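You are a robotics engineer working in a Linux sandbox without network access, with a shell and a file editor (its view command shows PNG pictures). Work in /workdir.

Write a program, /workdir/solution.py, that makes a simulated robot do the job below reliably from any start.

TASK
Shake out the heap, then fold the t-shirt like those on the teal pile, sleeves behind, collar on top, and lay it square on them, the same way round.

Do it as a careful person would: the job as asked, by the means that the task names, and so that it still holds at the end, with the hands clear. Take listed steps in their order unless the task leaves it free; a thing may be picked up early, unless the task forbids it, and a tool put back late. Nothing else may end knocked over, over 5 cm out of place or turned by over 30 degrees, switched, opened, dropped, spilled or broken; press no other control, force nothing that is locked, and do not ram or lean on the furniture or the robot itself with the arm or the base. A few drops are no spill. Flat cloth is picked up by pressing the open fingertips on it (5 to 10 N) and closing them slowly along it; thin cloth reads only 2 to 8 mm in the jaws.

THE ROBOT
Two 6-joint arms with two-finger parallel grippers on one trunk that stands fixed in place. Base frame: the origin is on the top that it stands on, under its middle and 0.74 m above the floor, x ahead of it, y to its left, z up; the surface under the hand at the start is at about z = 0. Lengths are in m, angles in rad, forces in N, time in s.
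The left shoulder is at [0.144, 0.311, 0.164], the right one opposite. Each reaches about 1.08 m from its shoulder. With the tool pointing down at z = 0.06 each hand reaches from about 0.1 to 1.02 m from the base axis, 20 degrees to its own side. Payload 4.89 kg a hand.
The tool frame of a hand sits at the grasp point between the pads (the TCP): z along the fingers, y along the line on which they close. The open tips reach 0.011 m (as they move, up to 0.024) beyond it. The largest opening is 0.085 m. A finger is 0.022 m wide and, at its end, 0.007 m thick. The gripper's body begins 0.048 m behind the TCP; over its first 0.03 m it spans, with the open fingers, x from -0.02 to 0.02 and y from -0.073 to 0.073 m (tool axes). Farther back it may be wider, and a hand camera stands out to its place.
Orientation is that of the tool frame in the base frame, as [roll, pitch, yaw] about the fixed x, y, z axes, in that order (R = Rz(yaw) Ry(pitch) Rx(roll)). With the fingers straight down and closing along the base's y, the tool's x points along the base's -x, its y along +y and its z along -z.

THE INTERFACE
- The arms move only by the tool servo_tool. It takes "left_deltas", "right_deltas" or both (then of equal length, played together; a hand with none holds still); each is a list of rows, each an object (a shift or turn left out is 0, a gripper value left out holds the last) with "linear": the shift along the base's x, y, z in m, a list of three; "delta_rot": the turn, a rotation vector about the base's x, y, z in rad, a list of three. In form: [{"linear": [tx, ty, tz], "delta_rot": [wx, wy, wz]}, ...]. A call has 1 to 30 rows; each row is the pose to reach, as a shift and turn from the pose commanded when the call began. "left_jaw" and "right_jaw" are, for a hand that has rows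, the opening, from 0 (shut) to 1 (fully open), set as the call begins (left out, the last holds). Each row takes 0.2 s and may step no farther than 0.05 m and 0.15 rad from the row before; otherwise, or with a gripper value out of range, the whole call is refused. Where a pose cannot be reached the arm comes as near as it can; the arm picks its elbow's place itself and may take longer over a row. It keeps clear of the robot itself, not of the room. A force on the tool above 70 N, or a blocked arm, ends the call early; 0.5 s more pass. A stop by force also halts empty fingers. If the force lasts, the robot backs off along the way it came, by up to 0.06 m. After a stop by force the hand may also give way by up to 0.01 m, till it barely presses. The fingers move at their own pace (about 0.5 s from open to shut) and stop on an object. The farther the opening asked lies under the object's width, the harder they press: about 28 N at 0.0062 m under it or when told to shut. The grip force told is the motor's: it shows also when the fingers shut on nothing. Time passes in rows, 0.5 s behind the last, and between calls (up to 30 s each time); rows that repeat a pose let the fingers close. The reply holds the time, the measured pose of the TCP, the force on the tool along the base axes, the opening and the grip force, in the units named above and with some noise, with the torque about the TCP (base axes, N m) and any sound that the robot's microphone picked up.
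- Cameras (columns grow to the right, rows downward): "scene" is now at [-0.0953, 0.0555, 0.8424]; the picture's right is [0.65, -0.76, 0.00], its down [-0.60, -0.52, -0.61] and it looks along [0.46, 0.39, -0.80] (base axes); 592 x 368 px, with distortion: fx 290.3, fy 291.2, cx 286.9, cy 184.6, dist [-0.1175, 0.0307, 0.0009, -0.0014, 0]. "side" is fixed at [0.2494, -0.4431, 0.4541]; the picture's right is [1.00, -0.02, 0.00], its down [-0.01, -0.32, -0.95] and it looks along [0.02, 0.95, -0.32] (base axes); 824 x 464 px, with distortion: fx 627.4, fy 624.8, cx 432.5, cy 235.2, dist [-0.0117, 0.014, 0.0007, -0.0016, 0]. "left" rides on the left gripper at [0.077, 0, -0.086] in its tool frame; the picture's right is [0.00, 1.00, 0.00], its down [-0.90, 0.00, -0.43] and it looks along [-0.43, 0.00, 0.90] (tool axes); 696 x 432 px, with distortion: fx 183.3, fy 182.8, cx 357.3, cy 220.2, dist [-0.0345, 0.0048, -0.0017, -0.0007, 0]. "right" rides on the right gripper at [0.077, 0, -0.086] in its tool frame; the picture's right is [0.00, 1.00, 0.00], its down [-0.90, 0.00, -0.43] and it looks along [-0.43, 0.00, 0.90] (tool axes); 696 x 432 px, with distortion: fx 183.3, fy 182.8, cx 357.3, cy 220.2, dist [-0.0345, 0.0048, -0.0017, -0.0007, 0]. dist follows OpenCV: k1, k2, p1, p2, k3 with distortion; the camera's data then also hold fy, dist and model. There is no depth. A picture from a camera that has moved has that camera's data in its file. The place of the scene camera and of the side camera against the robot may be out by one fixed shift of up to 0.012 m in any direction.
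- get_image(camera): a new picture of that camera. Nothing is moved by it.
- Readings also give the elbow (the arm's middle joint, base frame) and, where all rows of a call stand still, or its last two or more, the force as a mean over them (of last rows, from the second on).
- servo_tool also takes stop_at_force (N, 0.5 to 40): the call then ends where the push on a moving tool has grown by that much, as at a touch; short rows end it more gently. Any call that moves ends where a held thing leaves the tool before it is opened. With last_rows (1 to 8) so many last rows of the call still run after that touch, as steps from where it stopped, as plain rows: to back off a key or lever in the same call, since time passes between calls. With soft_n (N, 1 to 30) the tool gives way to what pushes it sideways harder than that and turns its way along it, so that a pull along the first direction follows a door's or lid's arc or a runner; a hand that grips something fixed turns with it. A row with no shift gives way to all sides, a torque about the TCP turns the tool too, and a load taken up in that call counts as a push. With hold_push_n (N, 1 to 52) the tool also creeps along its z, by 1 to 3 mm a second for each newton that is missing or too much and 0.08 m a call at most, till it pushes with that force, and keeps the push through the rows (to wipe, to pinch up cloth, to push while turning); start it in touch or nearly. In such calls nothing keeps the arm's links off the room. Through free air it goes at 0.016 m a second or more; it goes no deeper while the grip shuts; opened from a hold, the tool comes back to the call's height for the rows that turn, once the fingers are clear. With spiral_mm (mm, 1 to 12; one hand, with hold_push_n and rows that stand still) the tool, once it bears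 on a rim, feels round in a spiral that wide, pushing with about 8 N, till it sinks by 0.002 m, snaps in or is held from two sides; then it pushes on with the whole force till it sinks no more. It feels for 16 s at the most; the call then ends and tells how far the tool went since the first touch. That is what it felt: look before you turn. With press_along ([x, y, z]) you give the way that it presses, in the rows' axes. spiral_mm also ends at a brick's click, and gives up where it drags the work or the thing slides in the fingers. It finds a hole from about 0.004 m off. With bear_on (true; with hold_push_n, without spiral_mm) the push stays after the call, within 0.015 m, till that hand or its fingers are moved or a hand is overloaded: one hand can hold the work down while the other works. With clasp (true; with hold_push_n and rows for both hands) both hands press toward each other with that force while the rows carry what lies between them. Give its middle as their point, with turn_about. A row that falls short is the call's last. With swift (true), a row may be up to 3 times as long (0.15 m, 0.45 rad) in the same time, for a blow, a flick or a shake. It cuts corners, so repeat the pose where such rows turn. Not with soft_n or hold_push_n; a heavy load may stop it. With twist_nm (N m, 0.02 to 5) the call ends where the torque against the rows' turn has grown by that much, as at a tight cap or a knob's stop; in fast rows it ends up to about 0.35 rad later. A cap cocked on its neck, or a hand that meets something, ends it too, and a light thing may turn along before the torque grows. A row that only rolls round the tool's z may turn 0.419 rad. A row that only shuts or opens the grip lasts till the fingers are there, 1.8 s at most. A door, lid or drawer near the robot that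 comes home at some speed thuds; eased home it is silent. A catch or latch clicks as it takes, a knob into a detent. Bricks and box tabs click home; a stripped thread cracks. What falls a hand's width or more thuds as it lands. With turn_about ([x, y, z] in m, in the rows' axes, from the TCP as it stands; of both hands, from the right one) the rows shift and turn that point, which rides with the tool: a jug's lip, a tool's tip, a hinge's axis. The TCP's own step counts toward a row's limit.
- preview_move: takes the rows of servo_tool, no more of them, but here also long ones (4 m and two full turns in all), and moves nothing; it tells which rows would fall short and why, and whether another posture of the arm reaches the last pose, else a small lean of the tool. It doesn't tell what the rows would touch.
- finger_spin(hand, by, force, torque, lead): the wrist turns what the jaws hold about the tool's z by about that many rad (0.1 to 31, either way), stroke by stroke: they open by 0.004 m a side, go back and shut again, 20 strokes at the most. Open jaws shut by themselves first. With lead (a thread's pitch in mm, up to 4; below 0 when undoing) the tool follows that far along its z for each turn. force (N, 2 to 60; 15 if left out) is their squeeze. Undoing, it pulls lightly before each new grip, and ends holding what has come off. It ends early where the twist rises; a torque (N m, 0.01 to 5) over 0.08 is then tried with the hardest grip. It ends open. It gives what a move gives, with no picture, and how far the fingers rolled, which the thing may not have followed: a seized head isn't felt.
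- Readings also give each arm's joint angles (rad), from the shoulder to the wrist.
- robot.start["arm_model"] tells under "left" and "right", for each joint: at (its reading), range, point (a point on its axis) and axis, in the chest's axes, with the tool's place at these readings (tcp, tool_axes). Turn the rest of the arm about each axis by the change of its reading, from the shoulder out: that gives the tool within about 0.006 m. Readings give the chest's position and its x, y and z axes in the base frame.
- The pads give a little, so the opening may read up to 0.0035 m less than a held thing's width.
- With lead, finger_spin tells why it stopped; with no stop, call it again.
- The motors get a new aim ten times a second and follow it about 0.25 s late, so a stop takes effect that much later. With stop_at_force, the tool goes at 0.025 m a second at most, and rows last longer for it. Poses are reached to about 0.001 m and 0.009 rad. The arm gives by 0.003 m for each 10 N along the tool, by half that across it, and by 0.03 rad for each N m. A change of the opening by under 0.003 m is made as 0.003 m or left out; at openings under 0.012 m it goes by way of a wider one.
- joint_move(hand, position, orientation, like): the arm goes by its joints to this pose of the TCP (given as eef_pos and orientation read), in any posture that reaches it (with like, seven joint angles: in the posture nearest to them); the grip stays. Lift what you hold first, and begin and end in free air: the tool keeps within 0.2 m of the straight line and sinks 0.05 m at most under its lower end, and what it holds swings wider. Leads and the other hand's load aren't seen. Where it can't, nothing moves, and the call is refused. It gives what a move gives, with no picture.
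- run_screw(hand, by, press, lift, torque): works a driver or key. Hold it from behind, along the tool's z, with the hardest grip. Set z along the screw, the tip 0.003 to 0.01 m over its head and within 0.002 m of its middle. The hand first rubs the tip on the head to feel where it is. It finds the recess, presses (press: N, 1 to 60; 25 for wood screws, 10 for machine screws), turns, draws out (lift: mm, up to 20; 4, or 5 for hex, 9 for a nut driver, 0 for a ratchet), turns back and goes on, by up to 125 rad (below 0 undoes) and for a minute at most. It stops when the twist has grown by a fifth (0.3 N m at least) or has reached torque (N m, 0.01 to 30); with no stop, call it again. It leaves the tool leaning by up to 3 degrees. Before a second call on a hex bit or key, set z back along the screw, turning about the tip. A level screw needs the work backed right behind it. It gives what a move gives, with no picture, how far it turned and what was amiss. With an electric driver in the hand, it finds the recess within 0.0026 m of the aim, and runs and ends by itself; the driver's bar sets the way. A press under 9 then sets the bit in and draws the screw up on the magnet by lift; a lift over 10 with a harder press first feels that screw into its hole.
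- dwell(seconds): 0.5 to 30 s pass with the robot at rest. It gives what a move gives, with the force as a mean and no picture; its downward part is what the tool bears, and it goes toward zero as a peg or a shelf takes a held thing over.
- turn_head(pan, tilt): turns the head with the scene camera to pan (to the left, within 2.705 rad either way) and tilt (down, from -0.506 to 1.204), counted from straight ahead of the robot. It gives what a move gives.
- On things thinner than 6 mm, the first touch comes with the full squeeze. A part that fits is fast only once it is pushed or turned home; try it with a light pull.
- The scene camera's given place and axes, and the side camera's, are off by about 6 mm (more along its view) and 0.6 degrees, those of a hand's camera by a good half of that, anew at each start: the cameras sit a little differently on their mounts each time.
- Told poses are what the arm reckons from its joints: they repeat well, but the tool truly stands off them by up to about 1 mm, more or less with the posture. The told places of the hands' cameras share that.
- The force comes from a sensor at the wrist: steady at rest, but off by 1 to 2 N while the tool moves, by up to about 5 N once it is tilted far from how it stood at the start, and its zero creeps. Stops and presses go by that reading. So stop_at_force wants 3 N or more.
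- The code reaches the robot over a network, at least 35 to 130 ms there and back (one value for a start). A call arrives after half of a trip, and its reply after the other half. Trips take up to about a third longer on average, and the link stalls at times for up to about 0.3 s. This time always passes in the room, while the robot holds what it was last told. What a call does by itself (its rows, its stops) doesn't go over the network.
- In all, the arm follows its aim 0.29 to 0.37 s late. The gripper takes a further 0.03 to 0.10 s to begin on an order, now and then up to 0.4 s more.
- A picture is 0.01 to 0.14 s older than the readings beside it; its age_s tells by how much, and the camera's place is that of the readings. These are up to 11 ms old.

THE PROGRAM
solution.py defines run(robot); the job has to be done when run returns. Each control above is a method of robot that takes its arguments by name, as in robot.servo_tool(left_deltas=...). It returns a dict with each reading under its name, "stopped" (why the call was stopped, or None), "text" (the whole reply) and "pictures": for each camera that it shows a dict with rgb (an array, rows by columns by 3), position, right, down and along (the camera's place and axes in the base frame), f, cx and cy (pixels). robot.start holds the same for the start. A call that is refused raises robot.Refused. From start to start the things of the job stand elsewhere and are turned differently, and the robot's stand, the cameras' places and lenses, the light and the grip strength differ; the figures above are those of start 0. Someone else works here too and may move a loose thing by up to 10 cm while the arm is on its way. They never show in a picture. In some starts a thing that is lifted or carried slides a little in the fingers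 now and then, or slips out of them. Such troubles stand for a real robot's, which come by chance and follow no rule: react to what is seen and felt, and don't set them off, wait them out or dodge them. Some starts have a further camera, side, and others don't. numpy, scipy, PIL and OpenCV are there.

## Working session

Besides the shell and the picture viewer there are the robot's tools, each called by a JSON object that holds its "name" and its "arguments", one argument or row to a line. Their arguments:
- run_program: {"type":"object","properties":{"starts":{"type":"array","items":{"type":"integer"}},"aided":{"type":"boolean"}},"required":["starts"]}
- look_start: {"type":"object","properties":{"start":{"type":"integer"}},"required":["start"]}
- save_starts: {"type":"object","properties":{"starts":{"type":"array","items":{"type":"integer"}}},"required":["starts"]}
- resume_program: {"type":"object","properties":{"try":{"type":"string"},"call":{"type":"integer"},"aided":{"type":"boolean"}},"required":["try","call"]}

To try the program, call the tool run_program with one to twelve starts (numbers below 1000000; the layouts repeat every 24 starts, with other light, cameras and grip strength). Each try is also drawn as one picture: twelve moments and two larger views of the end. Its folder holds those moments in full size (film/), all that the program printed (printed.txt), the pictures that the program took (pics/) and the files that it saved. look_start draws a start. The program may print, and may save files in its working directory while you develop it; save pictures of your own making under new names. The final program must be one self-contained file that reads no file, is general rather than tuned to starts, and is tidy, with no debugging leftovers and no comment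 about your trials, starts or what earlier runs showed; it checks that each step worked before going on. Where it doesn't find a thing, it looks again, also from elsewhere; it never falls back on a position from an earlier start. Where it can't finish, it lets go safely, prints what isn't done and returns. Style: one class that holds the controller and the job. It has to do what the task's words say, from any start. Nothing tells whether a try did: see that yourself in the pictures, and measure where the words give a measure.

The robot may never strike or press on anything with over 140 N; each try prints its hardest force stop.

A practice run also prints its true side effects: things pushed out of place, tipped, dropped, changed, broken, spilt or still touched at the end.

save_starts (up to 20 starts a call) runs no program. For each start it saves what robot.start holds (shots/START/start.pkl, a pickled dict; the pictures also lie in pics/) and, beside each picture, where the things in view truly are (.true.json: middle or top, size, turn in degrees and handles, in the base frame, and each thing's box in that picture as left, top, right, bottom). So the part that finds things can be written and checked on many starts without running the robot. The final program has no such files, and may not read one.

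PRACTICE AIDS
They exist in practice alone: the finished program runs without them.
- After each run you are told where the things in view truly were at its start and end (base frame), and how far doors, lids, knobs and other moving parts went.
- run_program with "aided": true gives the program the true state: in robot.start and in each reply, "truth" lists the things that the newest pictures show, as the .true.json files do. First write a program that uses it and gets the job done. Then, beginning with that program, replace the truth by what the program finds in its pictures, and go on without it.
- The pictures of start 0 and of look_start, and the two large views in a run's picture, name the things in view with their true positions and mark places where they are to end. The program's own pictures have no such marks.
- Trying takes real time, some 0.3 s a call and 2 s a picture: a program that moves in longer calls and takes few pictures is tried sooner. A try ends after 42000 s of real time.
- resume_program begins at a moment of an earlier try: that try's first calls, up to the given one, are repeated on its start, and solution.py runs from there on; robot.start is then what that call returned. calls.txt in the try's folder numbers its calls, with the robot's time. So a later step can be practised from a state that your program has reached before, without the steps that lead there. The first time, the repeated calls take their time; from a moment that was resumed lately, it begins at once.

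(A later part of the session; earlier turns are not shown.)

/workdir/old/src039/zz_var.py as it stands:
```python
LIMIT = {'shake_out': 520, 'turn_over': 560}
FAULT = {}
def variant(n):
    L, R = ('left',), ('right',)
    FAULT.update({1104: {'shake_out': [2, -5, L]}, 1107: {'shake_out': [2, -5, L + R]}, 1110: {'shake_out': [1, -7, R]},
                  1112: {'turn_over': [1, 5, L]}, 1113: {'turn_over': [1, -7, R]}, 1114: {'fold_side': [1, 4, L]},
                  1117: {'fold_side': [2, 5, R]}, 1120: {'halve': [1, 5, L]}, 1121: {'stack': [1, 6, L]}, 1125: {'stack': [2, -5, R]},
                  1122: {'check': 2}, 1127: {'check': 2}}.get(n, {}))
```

```bash
cd /workdir && cat src/d_plan.py src/zz_var.py
```

```text
    # ---------------------------------------------------------------- planning two-handed strokes

    def stroke(self, hand, tips, grips, turn=0.0, toward=0.0, tilt=0.0, roll=0.06, slide=None):
        """The ways in which a hand can pinch at the first of the tips and let go at the last.

        A grip is (heading from the pinch to the cloth's edge, cost): the fingers close along it, the
        outer one lower by roll. On the way the hand turns by turn, and should lean by tilt toward
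        a heading that turns with it. A way begins above the pinch and ends drawn back, or slid
        along, and lifted."""
        turn, tilt = (np.broadcast_to(x, len(tips)) for x in (turn, tilt))
        azimuth = self.angle(tips[0, :2] - SHOULDER[:2] * [1, SIDE[hand]]) + 0.3 * SIDE[hand]
        ways, costs, axes = [], [], []
        for outward, cost in grips:
            for yaw in outward + np.pi * np.arange(-4.5, 5):
                if abs(yaw + turn[[0, -1]] - azimuth).max() < 3.5:
                    lean = tilt[:, None] * self.unit(toward + turn) + roll * self.unit(outward + turn)
                    ways.append(np.c_[tips, yaw + turn, lean])
                    costs.append(cost + 0.03 * abs(yaw - azimuth))
                    axes.append(self.axes(outward))
        ways, axes = np.array(ways), np.array(axes)
        leans = self.ring((0.2, 0.42, 0.68, 0.95), 8)
        poses = np.repeat(ways[:, :, None], len(leans), 2)
        poses[..., 4:] += leans
        at_pinch = np.array([(roll + more, pitch) for pitch in np.linspace(-0.625, 0.625, 11) for more in (-0.08, 0, 0.1)])
        poses[:, 0, :, 4:] = at_pinch @ axes
        poses[:, 0, :, 2] += 0.011 * abs(at_pinch[:, 1]) + 0.03 * np.maximum(abs(at_pinch[:, 0]) - 0.06, 0)
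        offsets = poses[..., 4:] - ways[:, :, None, 4:]
        cost = np.r_[2.0, [0.3] * (len(tips) - 2), 2.5][:, None] * (offsets ** 2).sum(-1)
        cost[:, 0] += np.array(costs)[:, None] + 40 * (at_pinch[:, 0] - roll) ** 2
        back = poses[:, -1:].copy()
        fingers = self.frame(back)[1][..., 2]
        back[..., :3] += -0.04 * fingers if slide is None else slide + np.arccos(-fingers[..., 2:].clip(-1)) * [0, 0, 0.016]
        ends = [0, *range(len(tips)), -1, -1]
        return self.choices(hand, np.concatenate([poses[:, :1] + 1.5 * HOVER, poses, back, back + HOVER], 1), offsets[:, ends],
                            np.pad(cost, ((0, 0), (1, 2), (0, 0))), np.r_[20, [1.5] * (len(tips) - 1), 40, 3])

    def choices(self, hand, poses, offsets, cost, stiffness):
        """Poses by way, waypoint and lean, with what each costs and what each change of lean costs."""
        slack, spheres = self.slack(hand, poses)
        square = ((offsets[:, 1:, :, None] - offsets[:, :-1, None]) ** 2).sum(-1)
        change = square * np.reshape(stiffness, (-1, 1, 1)) + 30 * np.maximum(square - 0.3, 0)
        return {"poses": poses, "spheres": spheres.astype("f4"), "cost": cost + self.strain(slack), "change": change}

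    def ease(self, paths):
        """Fills paths in by short steps, leaning the hands a little more where that keeps them clear."""
        strokes = {}
        for hand, rows in self.fill(paths, 0.045, 0.1).items():
            leans = self.ring((0.05, 0.11, 0.19, 0.3), 8)
            offsets = np.zeros((1, len(rows), 1, 1)) + leans
            cost = np.r_[100, [2] * (len(rows) - 2), 100][:, None] * (offsets ** 2).sum(-1)
            strokes[hand] = self.choices(hand, rows[:, None] + np.pad(offsets, [(0, 0)] * 3 + [(4, 0)]), offsets, cost, 60)
        return self.solve(strokes)[1]

    @staticmethod
    def cheapest(stroke):
        """What each way of a stroke costs at least, leaving the other arm out of account."""
        total = stroke["cost"][:, 0]
        for k in range(1, stroke["cost"].shape[1]):
            total = (total[:, None] + stroke["change"][:, k - 1]).min(-1) + stroke["cost"][:, k]
        return total.min(-1)

    def solve(self, strokes):
        """The best pair of paths for the strokes of both hands, and its cost."""
        left, right = strokes["left"], strokes["right"]
        bounds, best = self.cheapest(left)[:, None] + self.cheapest(right), (np.inf, None)
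        for i, j in zip(*np.unravel_index(np.argsort(bounds, None)[:5], bounds.shape)):
            if bounds[i, j] > best[0] - 0.2 or (best[1] and bounds[i, j] > 40):
                break
            cost = (left["cost"][i, :, :, None] + right["cost"][j, :, None]
                    + self.strain(self.apart(left["spheres"][i, :, :, None], right["spheres"][j, :, None])))
            for k in range(1, len(cost)):
                moved = (cost[k - 1] + left["change"][i, k - 1, :, :, None]).min(1)
                cost[k] += (moved[:, None] + right["change"][j, k - 1]).min(2)
            if cost[-1].min() < best[0]:
                run = [np.unravel_index(cost[-1].argmin(), cost[-1].shape)]
                for k in range(len(cost) - 2, -1, -1):
                    total = cost[k] + left["change"][i, k, run[0][0], :, None] + right["change"][j, k, run[0][1]]
                    run.insert(0, np.unravel_index(total.argmin(), total.shape))
                points, run = np.arange(len(cost)), np.array(run)
                best = (cost[-1].min(), {"left": left["poses"][i, points, run[:, 0]], "right": right["poses"][j, points, run[:, 1]]})
        return best

    def either_way(self, points, plan):
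        """The better plan of the two ways in which the hands can share two points."""
        line = (points[0] - points[1]) / np.linalg.norm(points[0] - points[1])
        shares = [share for share, sign in (((0, 1), 1), ((1, 0), -1)) if sign * line[1] > -0.55]
        return min((plan(dict(zip(HANDS, share))) for share in shares), key=lambda found: found[0])

    def route(self, points, body, lift, end, heading, half, lay):
        """Lifts two points toward the body of the cloth, carries them and lays them at an end.

        Gives for each point its tips and its side of the heading, and the turn, and the cost
        of the hanging cloth coming near the robot."""
        line = points[0] - points[1]
        side = np.sign(line @ self.unit(heading[0] + np.pi / 2))
        turn = self.wrap(heading[1] - self.angle(side * line) + np.pi / 2)
        up = np.array([[*(points.mean(0) + s * body), z, 0, np.linalg.norm(line) / 2] for s, z in lift])
        down = np.array([[*(end + s * self.unit(heading[1])), z, turn, 0] for s, z in lay])
        down[:, 4] = half
        count = int(np.ceil(np.linalg.norm((down[0] - up[-1]) / [0.14, 0.14, 0.14, 0.5, 0.1])))
        way = np.vstack([up, np.linspace(up[-1], down[0], max(count, 2) + 1)[1:-1], down])
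        across = way[:, 4:] * self.unit(self.angle(line) + way[:, 3])
        tips = [np.c_[way[:, :2] + sign * across, way[:, 2]] for sign in (1, -1)]
        curtain = way[None, :, :2] + np.linspace(-1.2, 1.2, 7)[:, None, None] * across
        near = np.min([np.linalg.norm(curtain - at, axis=-1) - r for at, r in FOOTINGS], (0, 1))
        return tips, way[:, 3], 20 * np.maximum(0.03 - near, 0).sum()

    def plan_shake(self, corners, level, hang, place):
        """Takes two corners, spreads them and lays the shirt at a place (middle, heading of its free end).

        The first corner comes to lie on the right of that heading."""
        points, (span, drop), heading = np.array([point for point, _ in corners]), hang, place[1] + np.pi
        spans = np.repeat([min(np.linalg.norm(points[0] - points[1]), span - 0.01, 0.31), span], (1, 5))
        lift = np.c_[[0, 0, 0], level + np.array([0.002, 0.15, drop - 0.04])]
        lay = [(-drop, drop + 0.06)] * 2 + [(-drop, drop - 0.05), (-0.22, 0.17), (-0.11, 0.105), (0, 0.04)]
        tips, turn, cost = self.route(points, np.zeros(2), lift, place[0] + 0.44 * drop * self.unit(heading),
                                      (self.angle(points[0] - points[1]) - np.pi / 2, heading), spans / 2, lay)
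        total, paths = self.either_way(points, lambda share: self.solve({
            hand: self.stroke(hand, tips[k], [(corners[k][1] + a, 0.15 * abs(a)) for a in (-0.8, 0, 0.8, 1.57)], turn)
            for hand, k in share.items()}))
        return total + cost + 0.5 * turn[-1] ** 2, paths

    def plan_hem(self, points, outward, place):
        """Takes the hem's corners and lays the shirt on its other face at a place (middle, heading of its hem)."""
        centre, heading = place
        tips, turn, cost = self.route(points, -self.unit(outward), LIFT_BY_HEM, centre + 0.17 * self.unit(heading),
                                      (outward + np.pi, heading), np.linalg.norm(points[0] - points[1]) / 2 + 0.002, LAY_BY_HEM)
        grips, slide = [(outward + a, 6 * abs(a)) for a in (-0.7, 0, 0.7)], np.r_[0.07 * self.unit(heading), -0.008]
        total, paths = self.either_way(points, lambda share: self.solve({
            hand: self.stroke(hand, tips[k], grips, turn, slide=slide) for hand, k in share.items()}))
        return total + cost + 0.5 * turn[-1] ** 2, paths

    def plan_side(self, points, middle, heading, sign, line):
        """Folds a side over the back by its sleeve and its hem, along a line that far from the middle at each."""
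        normal = heading + sign * np.pi / 2
        out = self.unit(normal)
        beyond = np.maximum((points - middle) @ out - line, 0.01)
        sweep = np.linspace(0, np.pi, 9)
        grips = [[(normal + a, 1.2 * abs(a)) for a in (-0.6, 0, 0.6)], [(normal, 0), (normal - sign * 0.6, 1.2), (normal + sign * 0.5, 3)]]

        def plan(share):
            strokes = {}
            for hand, k in share.items():
                inward = beyond[k] - (beyond[k] - BEND[k] * sweep / np.pi) * np.cos(sweep)
                tips = np.c_[points[k] - inward[:, None] * out, 0.003 + 0.75 * beyond[k] * np.sin(sweep) + 0.012 * sweep / np.pi]
                tips[0, 2] = TOUCH
                strokes[hand] = self.stroke(hand, tips, grips[k], 0.0, normal, -0.6 * sweep / np.pi)
            return self.solve(strokes)
        return self.either_way(points, plan)

    def plan_halve(self, points, heading, travel):
        """Takes the strip by its hem and turns that over, toward a heading, onto the shoulders."""
        sweep = np.linspace(0, np.pi, 9)
        way = np.c_[travel / 2 * (1 - np.cos(sweep))[:, None] * self.unit(heading),
                    TOUCH + 0.38 * travel * np.sin(sweep) + 0.032 * sweep / np.pi]
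        grips = [(heading + np.pi + a, 6 * abs(a)) for a in (-0.5, 0, 0.5)]
        return self.either_way(points, lambda share: self.solve({
            hand: self.stroke(hand, np.r_[points[k], 0] + way, grips, 0.0, heading, 0.5 * sweep / np.pi) for hand, k in share.items()}))

    def plan_stack(self, points, heading, swerves=(0,)):
        """Takes the packet at two points of its fold and lays it on the pile the other way up, its collar landing first.

        The packet swerves toward the hand that leans more toward the collar; the lay is turned against that."""
        pile, plans = self.pile, []
        ahead, left = self.axes(pile["heading"])
        end = pile["centre"] - (pile["size"][0] / 2 - 0.051) * ahead
        for swerve in swerves:
            tips, turn, cost = self.route(points, self.unit(heading), LIFT_BY_FOLD, end, (heading, pile["heading"] + np.pi - swerve),
                                          np.linalg.norm(points[0] - points[1]) / 2, np.add(LAY_BY_FOLD, [0, pile["top"]]))
            total, paths = self.either_way(points, lambda share: self.solve({
                hand: self.stroke(hand, tips[k], [(heading + np.pi, 0)], turn, roll=0.15) for hand, k in share.items()}))
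            across = paths["left"][-3] - paths["right"][-3]
            remaining = SWERVE * np.sign(across[:2] @ left) * across[4:] @ ahead + SKEW - swerve
            plans.append((total + cost + 0.1 * turn[-1] ** 2 + 3000 * remaining ** 2 * (len(swerves) > 1), paths))
        return min(plans, key=lambda plan: plan[0])

    # ---------------------------------------------------------------- choosing places on the table

    @staticmethod
    def rim(corners):
        """Points along a line through corners and along its mirror image."""
        half = np.linspace(corners[:-1], corners[1:], 3, endpoint=False).reshape(-1, 2)
        return np.vstack([half, corners[-1:], half * [1, -1], np.multiply(corners[-1:], [1, -1])])

    def crowding(self, points, margin):
        """How far points (..., n, 2) are from having a free margin of table round them."""
        free = np.min([np.linalg.norm(points - at, axis=-1) - r for at, r in FOOTINGS]
                      + [self.to_box(points, self.pile), self.on_table(points)], 0)
        return np.maximum(margin - free, 0)

    def awkward(self, pairs):
        """A rough cost for the two hands to be at pairs of points (..., n, 2, 2)."""
        reach = np.linalg.norm(pairs[..., None, :] - SHOULDER[:2] * [[1, 1], [1, -1]], axis=-1)
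        cost = (np.maximum(0.33 - reach, 0) / 0.1) ** 2 + (np.maximum(reach - 0.8, 0) / 0.12) ** 2
        line = pairs[..., 0, :] - pairs[..., 1, :]
        slant = line[..., 1] / np.linalg.norm(line, axis=-1)
        straight = cost[..., 0, 0] + cost[..., 1, 1] + 6 * np.maximum(-slant, 0)
        return np.minimum(straight, cost[..., 0, 1] + cost[..., 1, 0] + 6 * np.maximum(slant, 0)).sum(-1)

    def best_place(self, rough, exact, good):
        """The best of all places (x, y, heading): sifted by a rough cost, decided by the exact one.

        The search goes on while a place with a good exact cost could still win; a poor winner is nudged about."""
        places = np.stack(np.meshgrid(np.arange(0.1, 0.8, 0.02), np.arange(-0.7, 0.7, 0.02),
                                      np.arange(-np.pi, np.pi, np.pi / 24)), -1).reshape(-1, 3)
        places = places[self.crowding(places[:, :2], 0.1) == 0]
        costs = np.concatenate([rough(part[:, None, :2], part[:, 2]) for part in np.array_split(places, 20)])

        def rate(place):
            cost = exact(place[:2], place[2])
            return cost + rough(place[None, None, :2], place[2:])[0], cost, tuple(place)
        found = []
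        while len(found) < 6 or (len(found) < 24 and costs.min() + good < min(found)[0]):
            place = places[costs.argmin()]
            found.append(rate(place))
            offset = np.c_[places[:, :2] - place[:2], 0.2 * self.wrap(places[:, 2] - place[2])]
            costs[np.linalg.norm(offset, axis=1) < (0.055 if found[-1][1] < 2.5 * good else 0.08)] += 100
        for best in sorted(found)[:2]:
            for nudge in np.vstack([k * np.diag([0.02, 0.02, 0.09]) for k in (1, -1, 0.5, -0.5)]):
                while min(found)[1] > 1.5 * good and (trial := rate(best[2] + nudge)) < best:
                    found.append(best := trial)
        *centre, heading = min(found)[2]
        return np.array(centre), heading

    def folding_place(self):
        """Where to lay the shirt out so that it lies clear and every fold is within reach."""
        both = np.array([[1, 1], [1, -1]])
        body = self.rim([(0.235, 0), (0.235, 0.08), (0.21, 0.16), (0.03, 0.16), (-0.16, 0.16), (-0.22, 0.05), (-0.22, 0)])
        sleeves = self.rim([(-0.04, 0.22), (-0.11, 0.26), (-0.16, 0.16)])
        hem, cuff, shoulder = (np.array(point) * both for point in ((0.205, 0.155), (-0.11, 0.255), (-0.185, 0.055)))
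        pairs = np.array([hem, hem * [-1.4, 1], [cuff[0], hem[0]], [cuff[1], hem[1]], shoulder, shoulder * [-1.25, 1]])

        def rough(centres, headings):
            axes = self.axes(headings)
            return (200 * self.crowding(centres + body @ axes, 0.035).max(-1) + 100 * self.crowding(centres + sleeves @ axes, 0.035).max(-1)
                    + 0.5 * self.awkward(centres[:, None] + pairs @ axes[:, None]) + 0.3 * self.wrap(headings - self.pile["heading"]) ** 2)

        def exact(centre, heading):
            hems, cuffs, shoulders = (centre + points @ self.axes(heading) for points in (hem, cuff, shoulder))
            parts = [self.plan_hem(hems - 0.33 * self.unit(heading), heading + np.pi, (centre, heading)),
                     *(self.plan_side(np.array([cuffs[k], hems[k]]), centre, heading, 1 - 2 * k, 0.1) for k in (0, 1)),
                     self.plan_halve(shoulders + 0.4 * self.unit(heading), heading + np.pi, 0.375),
                     self.plan_stack(shoulders + 0.173 * self.unit(heading), heading + np.pi)]
            return sum(cost for cost, _ in parts)
        return self.best_place(rough, exact, 7)

    def staging_place(self, plan, near, far, natural, then):
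        """Where a plan should lay the shirt for its hem to be taken next and turned over to the heading then.

        The hem and the other end lie near and far from the middle; the natural heading needs no turn."""
        body = self.rim([(near, 0), (near, 0.16), (0, 0.16)])
        top = self.rim([(0.08 - far, 0.2), (-far, 0.22), (-far, 0)])
        pairs = np.array([(near - 0.03, 0.14), (-far - 0.01, 0.21), (near + 0.02, 0.21)])[:, None] * [[1, 1], [1, -1]]

        def rough(centres, headings):
            axes = self.axes(headings)
            return (300 * self.crowding(centres + body @ axes, 0.04).max(-1) + 40 * self.crowding(centres + top @ axes, 0.02).max(-1)
                    + 200 * np.maximum(0.01 - self.on_table(centres + top @ axes), 0).max(-1)
                    + 0.5 * self.awkward(centres[:, None] + pairs @ axes[:, None]) + 8 * ((centres[:, 0] - self.place[0]) ** 2).sum(-1)
                    + 1.5 * self.wrap(headings + np.pi - then) ** 2 + 4 * np.maximum(abs(self.wrap(headings - natural)) - 1.3, 0) ** 2)

        def exact(centre, heading):
            return plan((centre, heading))[0] + self.plan_hem(centre + pairs[0] @ self.axes(heading), heading, (self.place[0], then))[0]
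        return self.best_place(rough, exact, 4)
LIMIT = {'shake_out': 480, 'turn_over': 520}
FAULT = {}
def variant(n):
    L, R = ('left',), ('right',)
    FAULT.update({1128: {'grips': 'blunt'}, 1131: {'grips': 'in'}, 1133: {'shake_out': [2, -5, R]}, 1134: {'grips': 'half'},
                  1136: {'turn_over': [1, 5, L]}, 1137: {'turn_over': [1, -7, R]}, 1138: {'grips': 'swap'}, 1141: {'grips': 'swap'},
                  1144: {'grips': 'half'}, 1145: {'shake_out': [1, -7, L]}, 1146: {'check': 2}, 1151: {'blind': 1}}.get(n, {}))
    if FAULT: FAULT['stop'] = 1
```

```bash
cd /workdir && cat src/b_see.py
```

```text
    # ---------------------------------------------------------------- pictures

    @staticmethod
    def project(picture, points):
        """Pixel of each point, and whether it lies in the picture."""
        d = points - picture["position"]
        depth = d @ picture["along"]
        x, y = (d @ picture[k] / np.maximum(depth, 1e-3) for k in ("right", "down"))
        k1, k2, p1, p2, k3 = picture.get("dist", np.zeros(5))
        r2 = x * x + y * y
        radial = 1 + r2 * (k1 + r2 * (k2 + r2 * k3))
        u = picture["f"] * (x * radial + 2 * p1 * x * y + p2 * (r2 + 2 * x * x)) + picture["cx"]
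        v = picture.get("fy", picture["f"]) * (y * radial + p1 * (r2 + 2 * y * y) + 2 * p2 * x * y) + picture["cy"]
        rows, columns = picture["rgb"].shape[:2]
        inside = (depth > 0.01) & (r2 < 6) & (u > 1) & (u < columns - 2) & (v > 1) & (v < rows - 2)
        return np.where(inside, u, -1), np.where(inside, v, -1), inside

    @staticmethod
    def remount(picture, error):
        """The picture with its camera shifted and turned a little, in the camera's own axes."""
        axes = np.array([picture[key] for key in ("right", "down", "along")])
        right, down, along = Rotation.from_rotvec(error[3:]).as_matrix() @ axes
        return dict(picture, position=picture["position"] + error[:3] @ axes, right=right, down=down, along=along)

    def hidden(self, eye, points, spheres, radii):
        """Whether a sphere stands between the eye (..., 3) and each of the points (n, 3)."""
        rays = points - eye[..., None, :]
        rays /= np.linalg.norm(rays, axis=-1, keepdims=True)
        centres = spheres - eye[..., None, :]
        tangent = np.sqrt(np.maximum((centres ** 2).sum(-1) - radii ** 2, 1e-6))
        return (rays @ np.swapaxes(centres, -1, -2) > tangent[..., None, :]).any(-1)

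    def screens(self, hand, poses, own_camera):
        """Spheres and radii of an arm as far as it can block a view."""
        spheres, radii = self.arm(hand, poses)[1], self.RADII + 0.012
        radii[2:6] += 0.008
        tcp, rot = self.frame(poses)
        fingers = [tcp + z * rot[..., 2] + y * rot[..., 1] for z in (-0.02, -0.005, 0.008) for y in (-0.048, 0.048)]
        base = [tcp * 0 + [0.06, 0.42 * SIDE[hand], z] for z in (0.02, 0.1, 0.17)]
        keep = np.r_[:23] if own_camera else np.r_[:28]
        if own_camera:
            radii[19:23] = 0.04, 0.04, 0.028, 0.028
        return (np.concatenate([spheres[..., keep, :], np.stack(fingers + base, -2)], -2),
                np.r_[radii[keep], [0.016] * 6, [0.08] * 3])

    def picture(self, camera):
        picture = dict(self.robot.get_image(camera=camera)["pictures"][camera])
        for key in ("position", "right", "down", "along"):
            picture[key] = np.asarray(picture[key], float)
        parts = [self.screens(hand, self.pose(hand), hand == camera) for hand in HANDS]
        pole = np.linspace([0.03, 0, 0.03], [-0.09, 0, 0.45], 9)
        picture["screens"] = (np.concatenate([parts[0][0], parts[1][0], pole]),
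                              np.r_[parts[0][1], parts[1][1], [0.05] * 9])
        return self.remount(picture, self.mounts.get(camera, np.zeros(6)))

    def plan_view(self, picture, centre, reach, z=0.004, cell=CELL):
        """The picture redrawn on a level grid: its points, their colours, and which are in sight."""
        steps = np.arange(-reach, reach, cell)
        grid = np.stack(np.meshgrid(centre[0] + steps, centre[1] + steps, indexing="ij"), -1)
        points = np.concatenate([grid, np.full(grid.shape[:2] + (1,), z)], -1)
        u, v, inside = self.project(picture, points)
        colours = cv2.remap(picture["rgb"].astype("f4"), u.astype("f4"), v.astype("f4"), cv2.INTER_LINEAR)
        coarse = points[::3, ::3]
        blocked = self.hidden(picture["position"], coarse.reshape(-1, 3), *picture["screens"])
        blocked = np.kron(blocked.reshape(coarse.shape[:2]), np.ones((3, 3), bool))[:len(steps), :len(steps)]
        return grid, colours, inside & ~blocked

    @staticmethod
    def balanced(colours, seen):
        """Colours divided by that of the bare table, which is the commonest pale one."""
        sample = colours[seen]
        pale = sample[(np.ptp(sample, axis=1) < 0.3 * sample.max(1)) & (sample[:, 0] > 0.6 * sample[:, 0].mean())]
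        return colours / np.maximum(np.median(pale, 0), 1) if len(pale) else colours / 128

    def teal(self, colours, seen):
        red, green, blue = np.moveaxis(cv2.GaussianBlur(self.balanced(colours, seen), (0, 0), 0.7), -1, 0)
        sure = seen & (green - red > 0.16 * (green + red) + 0.02) & (blue < 1.17 * green)
        if not sure.any():
            return sure
        fringe = seen & ndimage.binary_dilation(sure, iterations=2)
        return sure | (fringe & (green - red > 0.5 * np.median((green - red)[sure])))

    def find_table(self, pictures):
        """The table's four sides as (outward normal, offset, whether a wall stands on it)."""
        places, slopes, tints = [], [], []
        for picture in pictures:
            grid, colours, seen = self.plan_view(picture, (0.3, 0), 1.2, 0, 0.005)
            logs = cv2.GaussianBlur(np.log(self.balanced(colours, seen) + 0.06), (0, 0), 1.0)
            near_cloth = ndimage.binary_dilation(self.teal(colours, seen), iterations=9)
            seen = ndimage.binary_erosion(seen, iterations=5) & ~near_cloth
            slope = np.stack(np.gradient(logs, axis=(0, 1)), -1)
            places.append(grid[seen])
            slopes.append((slope / (np.linalg.norm(slope, axis=(-1, -2), keepdims=True) + 0.01))[seen])
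            tints.append((logs[..., 0] - logs[..., 2])[seen])
        places, slopes, tints = (np.concatenate(x) for x in (places, slopes, tints))

        def edges(heading, keep):
            """Strength of long straight edges square to a heading, by offset in 5 mm steps."""
            bins = np.round(places[keep] @ self.unit(heading) / 0.005).astype(int) + 400
            across = slopes[keep] @ self.unit(heading)
            mean = np.array([np.bincount(bins, across[:, k], 800) for k in range(3)])
            mean /= np.bincount(bins, minlength=800) + 40
            return np.linalg.norm(mean - ndimage.median_filter(mean, (1, 15)), axis=0)

        def squareness(heading):
            return sum((edges(heading + k * np.pi / 2, np.s_[::3]) ** 2).sum() for k in (0, 1))

        def abreast(k):
            return np.all([places @ normals[k - j] < max(offsets[k - j], 0.2) for j in (1, 3)], 0)

        heading = max(np.radians(np.arange(0, 90, 1.5)), key=squareness)
        heading = max(heading + np.radians(np.arange(-1, 1.1, 0.25)), key=squareness)
        normals = [self.unit(heading + k * np.pi / 2) for k in range(4)]
        offsets = np.full(4, 0.5)
        for k in list(range(4)) * 2:
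            strength = edges(heading + k * np.pi / 2, abreast(k))[410:]
            peaks = (strength > max(0.2, 0.45 * strength.max())) & (strength == ndimage.maximum_filter(strength, 5))
            offsets[k] = 0.05 + 0.005 * peaks.argmax() if peaks.any() else 1.0
        sides = []
        for k in range(4):
            beyond = abreast(k) & (abs(places @ normals[k] - offsets[k] - 0.14) < 0.11)
            open_side = beyond.sum() > 200 and np.mean(tints[beyond] > 0.2) > 0.35
            sides.append((normals[k], offsets[k], not open_side))
        return sides

    def on_table(self, points):
        """How far points lie inside the table's edges."""
        return np.min([offset - points[..., :2] @ normal for normal, offset, _ in self.table], 0)

    def blobs(self, grid, mask, least):
        """The patches of a mask that cover at least that area, largest first."""
        labels, count = ndimage.label(mask)
        areas = np.bincount(labels.ravel())[1:] * (grid[1, 0, 0] - grid[0, 0, 0]) ** 2
        return [labels == k + 1 for k in np.argsort(-areas) if areas[k] >= least]

    @staticmethod
    def hull(mask):
        corners = cv2.convexHull(cv2.findNonZero(mask.astype("u1")))
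        return cv2.fillConvexPoly(np.zeros(mask.shape, "u1"), corners, 1) > 0

    def box_round(self, points):
        """The least box round points."""
        heading = np.radians(cv2.minAreaRect((points * 1000).astype("f4"))[2])
        local = points @ self.axes(heading).T
        low, high = local.min(0), local.max(0)
        return {"centre": (low + high) / 2 @ self.axes(heading), "heading": heading, "size": high - low + CELL}

    def fit_box(self, points, heading, span=(0.12, 0.75)):
        """A box round points, lined up with their sides over a span of their length."""
        for _ in range(3):
            along, across = (points @ self.axes(heading).T).T
            middle, stations = (along.min() + along.max()) / 2, along.min() + np.ptp(along) * np.linspace(*span, 12)
            edges = np.array([np.percentile(across[abs(along - s) < 0.006], (0, 100)) for s in stations])
            slope, offset = np.polyfit(stations - middle, edges.mean(1), 1)
            centre, heading = np.array([middle, offset]) @ self.axes(heading), heading + slope
        return {"centre": centre, "heading": heading, "size": np.array([np.ptp(along), np.ptp(edges, axis=1).mean()])}

    def find_things(self, pictures):
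        """Rough places of the pile, which is square and shows its print, and of the heap."""
        votes, looks = 0, 0
        for picture in pictures:
            grid, colours, seen = self.plan_view(picture, (0.3, 0), 1.1, 0.03, 0.005)
            votes, looks = votes + self.teal(colours, seen), looks + seen
        cloth = ndimage.binary_closing((votes > 0.45 * looks) & (self.on_table(grid) > -0.02))
        found = []
        for blob in self.blobs(grid, cloth, 0.003):
            filled = ndimage.binary_fill_holes(blob)
            box = self.box_round(grid[filled])
            likeness = filled.sum() * 0.005 ** 2 / box["size"].prod() + 2 * (1 - blob.sum() / filled.sum())
            found.append((likeness - 4 * abs(box["size"] - 0.21).max(), box["centre"]))
        found.sort(key=lambda item: -item[0])
        return [centre for _, centre in found]

    def measure_pile(self, picture, centre, top):
        """The pile as a box that heads toward its collar, which lies away from the print."""
        grid, colours, seen = self.plan_view(picture, centre, 0.26, top - 0.005)
        cloth = ndimage.binary_opening(self.teal(colours, seen), iterations=2)
        blobs = self.blobs(grid, cloth, 0.015)
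        if not blobs:
            return None
        blob = min(blobs, key=lambda b: np.linalg.norm(grid[b].mean(0) - centre))
        whole = self.hull(blob)
        box = self.box_round(grid[whole])
        printed = ndimage.binary_erosion(whole, iterations=8) & seen & ~cloth
        if printed.sum() < 100 or box["size"].max() > 0.3 or (ndimage.binary_dilation(whole) & ~seen).sum() > 400:
            return None
        away = self.angle(box["centre"] - grid[printed].mean(0))
        heading = away + self.wrap(4 * (box["heading"] - away)) / 4
        return dict(self.fit_box(grid[whole], heading), top=top, picture=picture)

    def find_print(self, picture, z):
        """The spots of the pile's print, where a picture shows them on a level, and how well, up to 1."""
        def patch(source, spot, reach, level):
            _, colours, seen = self.plan_view(source, spot, reach, level, 0.001)
            return cv2.GaussianBlur(colours[..., 0], (0, 0), 2), seen
        spots = self.pile["centre"] + PRINT_SPOTS @ self.axes(self.pile["heading"])
        found, scores = [], []
        for spot in spots:
            wide, seen = patch(picture, spot, 0.0575, z)
            fit = cv2.matchTemplate(wide, patch(self.pile["picture"], spot, 0.0275, self.pile["top"])[0], cv2.TM_CCOEFF_NORMED)
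            fit = cv2.resize(fit, None, fx=5, fy=5, interpolation=cv2.INTER_CUBIC)
            shift = np.unravel_index(fit.argmax(), fit.shape) - (np.array(fit.shape) - 1) / 2
            found.append(spot + 0.0002 * shift)
            scores.append(fit.max() * (seen.mean() > 0.9))
        return spots, np.array(found), np.array(scores)

    def shows_print(self, picture, z, within):
        """Whether a picture shows most of the pile's print on a level, that near to where it was."""
        spots, found, scores = self.find_print(picture, z)
        return np.sum((scores > 0.65) & (np.linalg.norm(found - spots, axis=1) < within)) >= 3

    def aside(self, picture, shape):
        """How far the top shirt's shoulders lie left of the pile's, by its print and by what juts out of the outline."""
        *places, scores = self.find_print(picture, self.pile["top"] + PACKET)
        spots, found, outline = ((points - self.pile["centre"]) @ self.axes(self.pile["heading"]).T @ [1, 1j]
                                 for points in (*places, shape["points"]))
        good, across = scores > 0.65, outline.imag[abs(outline.real - 0.05) < 0.03]
        if good.sum() < 4:
            return 0.0
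        fit = np.linalg.lstsq(np.vander(spots[good], 2), found[good], rcond=None)[0]
        return (np.polyval(fit, 0.07).imag + across.min() + across.max()) / 2

    def fit_mounts(self, views):
        """How the hand cameras truly sit, and the height of the pile, from views (hand, picture) of its print."""
        top, sightings = self.pile["top"], []
        for hand, picture in views:
            spots, found, scores = self.find_print(picture, top)
            pixels = np.array(self.project(picture, np.c_[found, [top] * len(found)])[:2])
            sightings.append((HANDS.index(hand), picture, pixels, scores > 0.85))
        spread = np.r_[[0.0035, 0.0035, 0.005, 0.006, 0.006, 0.006] * 2, [0.03] * (1 + spots.size)]

        def misfit(x):
            x = x * spread
            points = np.c_[spots + x[13:].reshape(-1, 2), [top + x[12]] * len(spots)]
            errors = [(self.project(self.remount(picture, x[6 * k:6 * k + 6]), points)[:2] - pixels)[:, good].ravel()
                      for k, picture, pixels, good in sightings]
            return np.concatenate([*errors, 0.4 * x / spread])
        fit = optimize.least_squares(misfit, np.zeros(len(spread)), loss="soft_l1", f_scale=0.8)
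        if abs(fit.x[:12]).max() > 4 or fit.fun.std() > 1:
            return None
        x = fit.x * spread
        return {"left": x[:6], "right": x[6:12]}, top + x[12]

    @staticmethod
    def shape(grid, mask):
        """The points of a mask, how deep each lies within it, and its area."""
        return {"points": grid[mask], "depth": (ndimage.distance_transform_edt(mask)[mask] - 0.5) * CELL, "area": mask.sum() * CELL ** 2}

    def outline(self, pictures, centre, z):
        """The shirt on the table, later pictures filling in what earlier ones hide:
        its shape, how much print shows, and where it runs out of sight."""
        cloth = seen = np.False_
        for picture in pictures:
            grid, colours, clear = self.plan_view(picture, centre, 0.42, z)
            clear &= self.on_table(grid) > -0.05
            teal, eye = self.teal(colours, clear), picture["position"]
            for level in np.linspace(0, self.pile["top"], 4):
                teal &= self.to_box(eye[:2] + (grid - eye[:2]) * (eye[2] - level) / (eye[2] - z), self.pile) > 0.008
            cloth, seen = cloth | (teal & ~seen), seen | clear
        blobs = self.blobs(grid, ndimage.binary_opening(cloth), 0.01)
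        if not blobs:
            return None
        bridged = cv2.morphologyEx(blobs[0].astype("u1"), cv2.MORPH_CLOSE, cv2.getStructuringElement(cv2.MORPH_ELLIPSE, (13, 13)))
        whole = ndimage.binary_fill_holes(bridged)
        printed = whole & seen & ~cloth
        seen[[0, -1]], seen[:, [0, -1]] = False, False
        return dict(self.shape(grid, whole), print=printed.sum() * CELL ** 2, cut=grid[ndimage.binary_dilation(whole) & ~seen])

    def outermost(self, shape, heading, inset=INSET):
        """The point farthest toward a heading that lies that far within the outline."""
        inner = shape["points"][shape["depth"] >= inset - CELL / 4]
        reach = inner @ self.unit(heading)
        return inner[reach > reach.max() - 0.0015].mean(0)

    def find_grips(self, shape):
        """Two corners to shake the shirt by, each as its pinch and outward heading, and how it will hang from them.

        In a heap they are the right-angled corners that lie farthest apart. Once it has opened, one of them
        should lie away from where it was last held, and the ends of a straight edge like the hem come first."""
        points, rim = shape["points"][shape["depth"] < 0.05], shape["points"][shape["depth"] < CELL]
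        rim = rim[self.crowding(rim, 0.012) == 0]
        distance, span = cdist(rim, points), cdist(rim, rim)
        small, large, wide = ((distance < r).sum(1) * CELL ** 2 / (np.pi * r * r) for r in (0.013, 0.026, 0.05))
        blunt = np.maximum(large - 0.31, 0) + np.maximum(large - small + 0.02, 0)
        score, hems = span - 0.12 * (blunt[:, None] + blunt), np.zeros(span.shape, bool)
        if shape["area"] > 0.045 and self.held:
            free = np.minimum(self.to_segment(rim, *self.held), 0.2)
            tips = (wide < 0.35) & (large <= np.where(span < 0.04, large, 1).min(1))
            for i, j in np.argwhere(tips[:, None] & tips & (span > 0.7 * WIDTH) & (span < 1.05 * WIDTH)):
                hems[i, j] = cdist(np.linspace(rim[i], rim[j], 12), rim).min(1).max() < 0.02
            score += 1.5 * np.maximum(free[:, None], free) + 0.35 * hems
        pair = np.unravel_index(score.argmax(), score.shape)
        headings = [self.angle(rim[k] - points[distance[k] < 0.026].mean(0)) for k in pair]
        return [(rim[k] - 0.024 * self.unit(a), a) for k, a in zip(pair, headings)], BY_HEM if hems[pair] else BY_CUFFS

    def find_hem(self, shape, expected):
        """The end of an outline that is most like the lower body: its heading, and how like, up to 1."""
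        def likeness(heading):
            local = shape["points"] @ self.axes(heading).T
            band = local[local[:, 0] > np.percentile(local[:, 0], 99) - 0.14, 1]
            inside = abs(band - np.median(band)) < WIDTH / 2
            return inside.sum() / (0.143 * WIDTH / CELL ** 2 + (~inside).sum())
        headings = np.arange(-np.pi, np.pi, 0.04)
        scores = np.array([likeness(heading) for heading in headings])
        peaks = scores == ndimage.maximum_filter1d(scores, 15, mode="wrap")
        best = np.where(peaks, scores + 0.03 * np.maximum(np.cos(headings - expected), 0), -1).argmax()
        return headings[best], scores[best]

    def centre_line(self, shape, heading):
        """The flat shirt's middle, heading and length, from its side edges and the points of its collar."""
        for _ in range(2):
            local = shape["points"] @ self.axes(heading).T
            stations = np.percentile(local[:, 0], 99) - np.arange(0.05, 0.17, 0.02)
            edges = np.array([np.percentile(local[abs(local[:, 0] - s) < 0.005, 1], (0, 100)) for s in stations])
            lower = np.array([stations.mean(), np.median(edges.mean(1))]) @ self.axes(heading)
            heading += np.polyfit(stations, edges.mean(1), 1)[0]
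        local = (shape["points"] - lower) @ self.axes(heading).T
        tips = [local[np.where(abs(local[:, 1] - sign * 0.05) < 0.04, 0.2 * sign * local[:, 1] - local[:, 0], -1).argmax()]
                for sign in (1, -1)]
        neck = lower + np.mean(tips, 0) @ self.axes(heading)
        length = np.percentile(local[:, 0], 99.5) - np.mean(tips, 0)[0]
        heading = self.angle(lower - neck)
        return neck + length / 2 * self.unit(heading), heading, length

    def flatness(self, shape, neck, heading):
        """The area that an outline lacks of the flat shirt's trunk or has beyond the shirt, and its shorter sleeve's reach.

        A full shoulder counts as reach: the sleeve then lies on top, while one beneath rounds the shoulder off."""
        local = (shape["points"] - neck) @ self.axes(heading).T
        cells = np.clip(np.round(local / CELL).astype(int) + 200, 0, 499)
        found, pattern = np.zeros((2, 500, 500), "u1")
        found[cells[:, 0], cells[:, 1]] = 1
        for sign in (1, -1):
            cv2.fillPoly(pattern, [np.round(PATTERN * [1, sign] / CELL + 200).astype("i4")[:, ::-1]], 1)
        steps = (np.arange(500) - 200) * CELL
        trunk = pattern & (abs(steps) < WIDTH / 2) & (steps[:, None] < 0.4)
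        lacking = ndimage.binary_erosion(trunk, iterations=8) & ~ndimage.binary_dilation(found)
        beyond = found & ~ndimage.binary_dilation(pattern, iterations=10)
        reach = np.outer([1, -1], local[:, 1]) + np.maximum(0.085 - 0.7 * local[:, 0], 0)
        return (lacking.sum() + beyond.sum()) * CELL ** 2, reach.max(1).min()

    def find_end(self, shape, box):
        """Two pinches side by side at the end of the folded shirt that a box round it heads for."""
        axes = self.axes(box["heading"])
        local = (shape["points"] - box["centre"]) @ axes.T
        sides = np.array([1, -1]) * np.clip(box["size"][1] / 2 - 0.025, 0.052, 0.065)
        along = np.mean([local[abs(local[:, 1] - side) < 0.004, 0].max() for side in sides]) - INSET
        return box["centre"] + np.c_[[along] * 2, sides] @ axes

    def drift(self, before, after, sign):
        """How much more than DRAG the shirt has slid toward a side between two pictures, as a line over its length."""
        middle, axes = self.shirt[0], self.axes(self.shirt[1]) * [[1], [sign]]
        depths, clear = [], True
        for picture in (before, after):
            grid, colours, seen = self.plan_view(picture, middle, 0.32)
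            cloth = self.teal(colours, seen)
            depths.append(ndimage.distance_transform_edt(cloth) - ndimage.distance_transform_edt(~cloth) - cloth + 0.5)
            clear &= ndimage.binary_erosion(seen, iterations=10)
        local = (grid - middle) @ axes.T
        rim = clear & (abs(depths[0]) < 1) & (abs(local + [0, 0.05]) < [0.25, 0.13]).all(-1) & (self.to_box(grid, self.pile) > 0.04)

        def misfit(x):
            shift = np.c_[[x[2]] * rim.sum(), DRAG / CELL + x[1] + x[0] * local[rim][:, 0] / 0.2] @ axes
            return np.r_[ndimage.map_coordinates(depths[1], (np.argwhere(rim) + shift).T, order=1), [1.5, 1, 1] * x]
        return optimize.least_squares(misfit, np.zeros(3), loss="soft_l1").x[:2] * CELL / [0.2, 1]

    def fold_edge(self, shape, middle, heading, stations):
        """How far the left edge of a shape lies from a centre line, at stations along that line."""
        local = (shape["points"] - middle) @ self.axes(heading).T
        along = np.linspace(local[:, 0].min() + 0.08, local[:, 0].max() - 0.06, 12)
        edge = [local[abs(local[:, 0] - s) < 0.005, 1].max() for s in along]
        return np.polyval(tuple(stats.siegelslopes(edge, along)), stations)
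```

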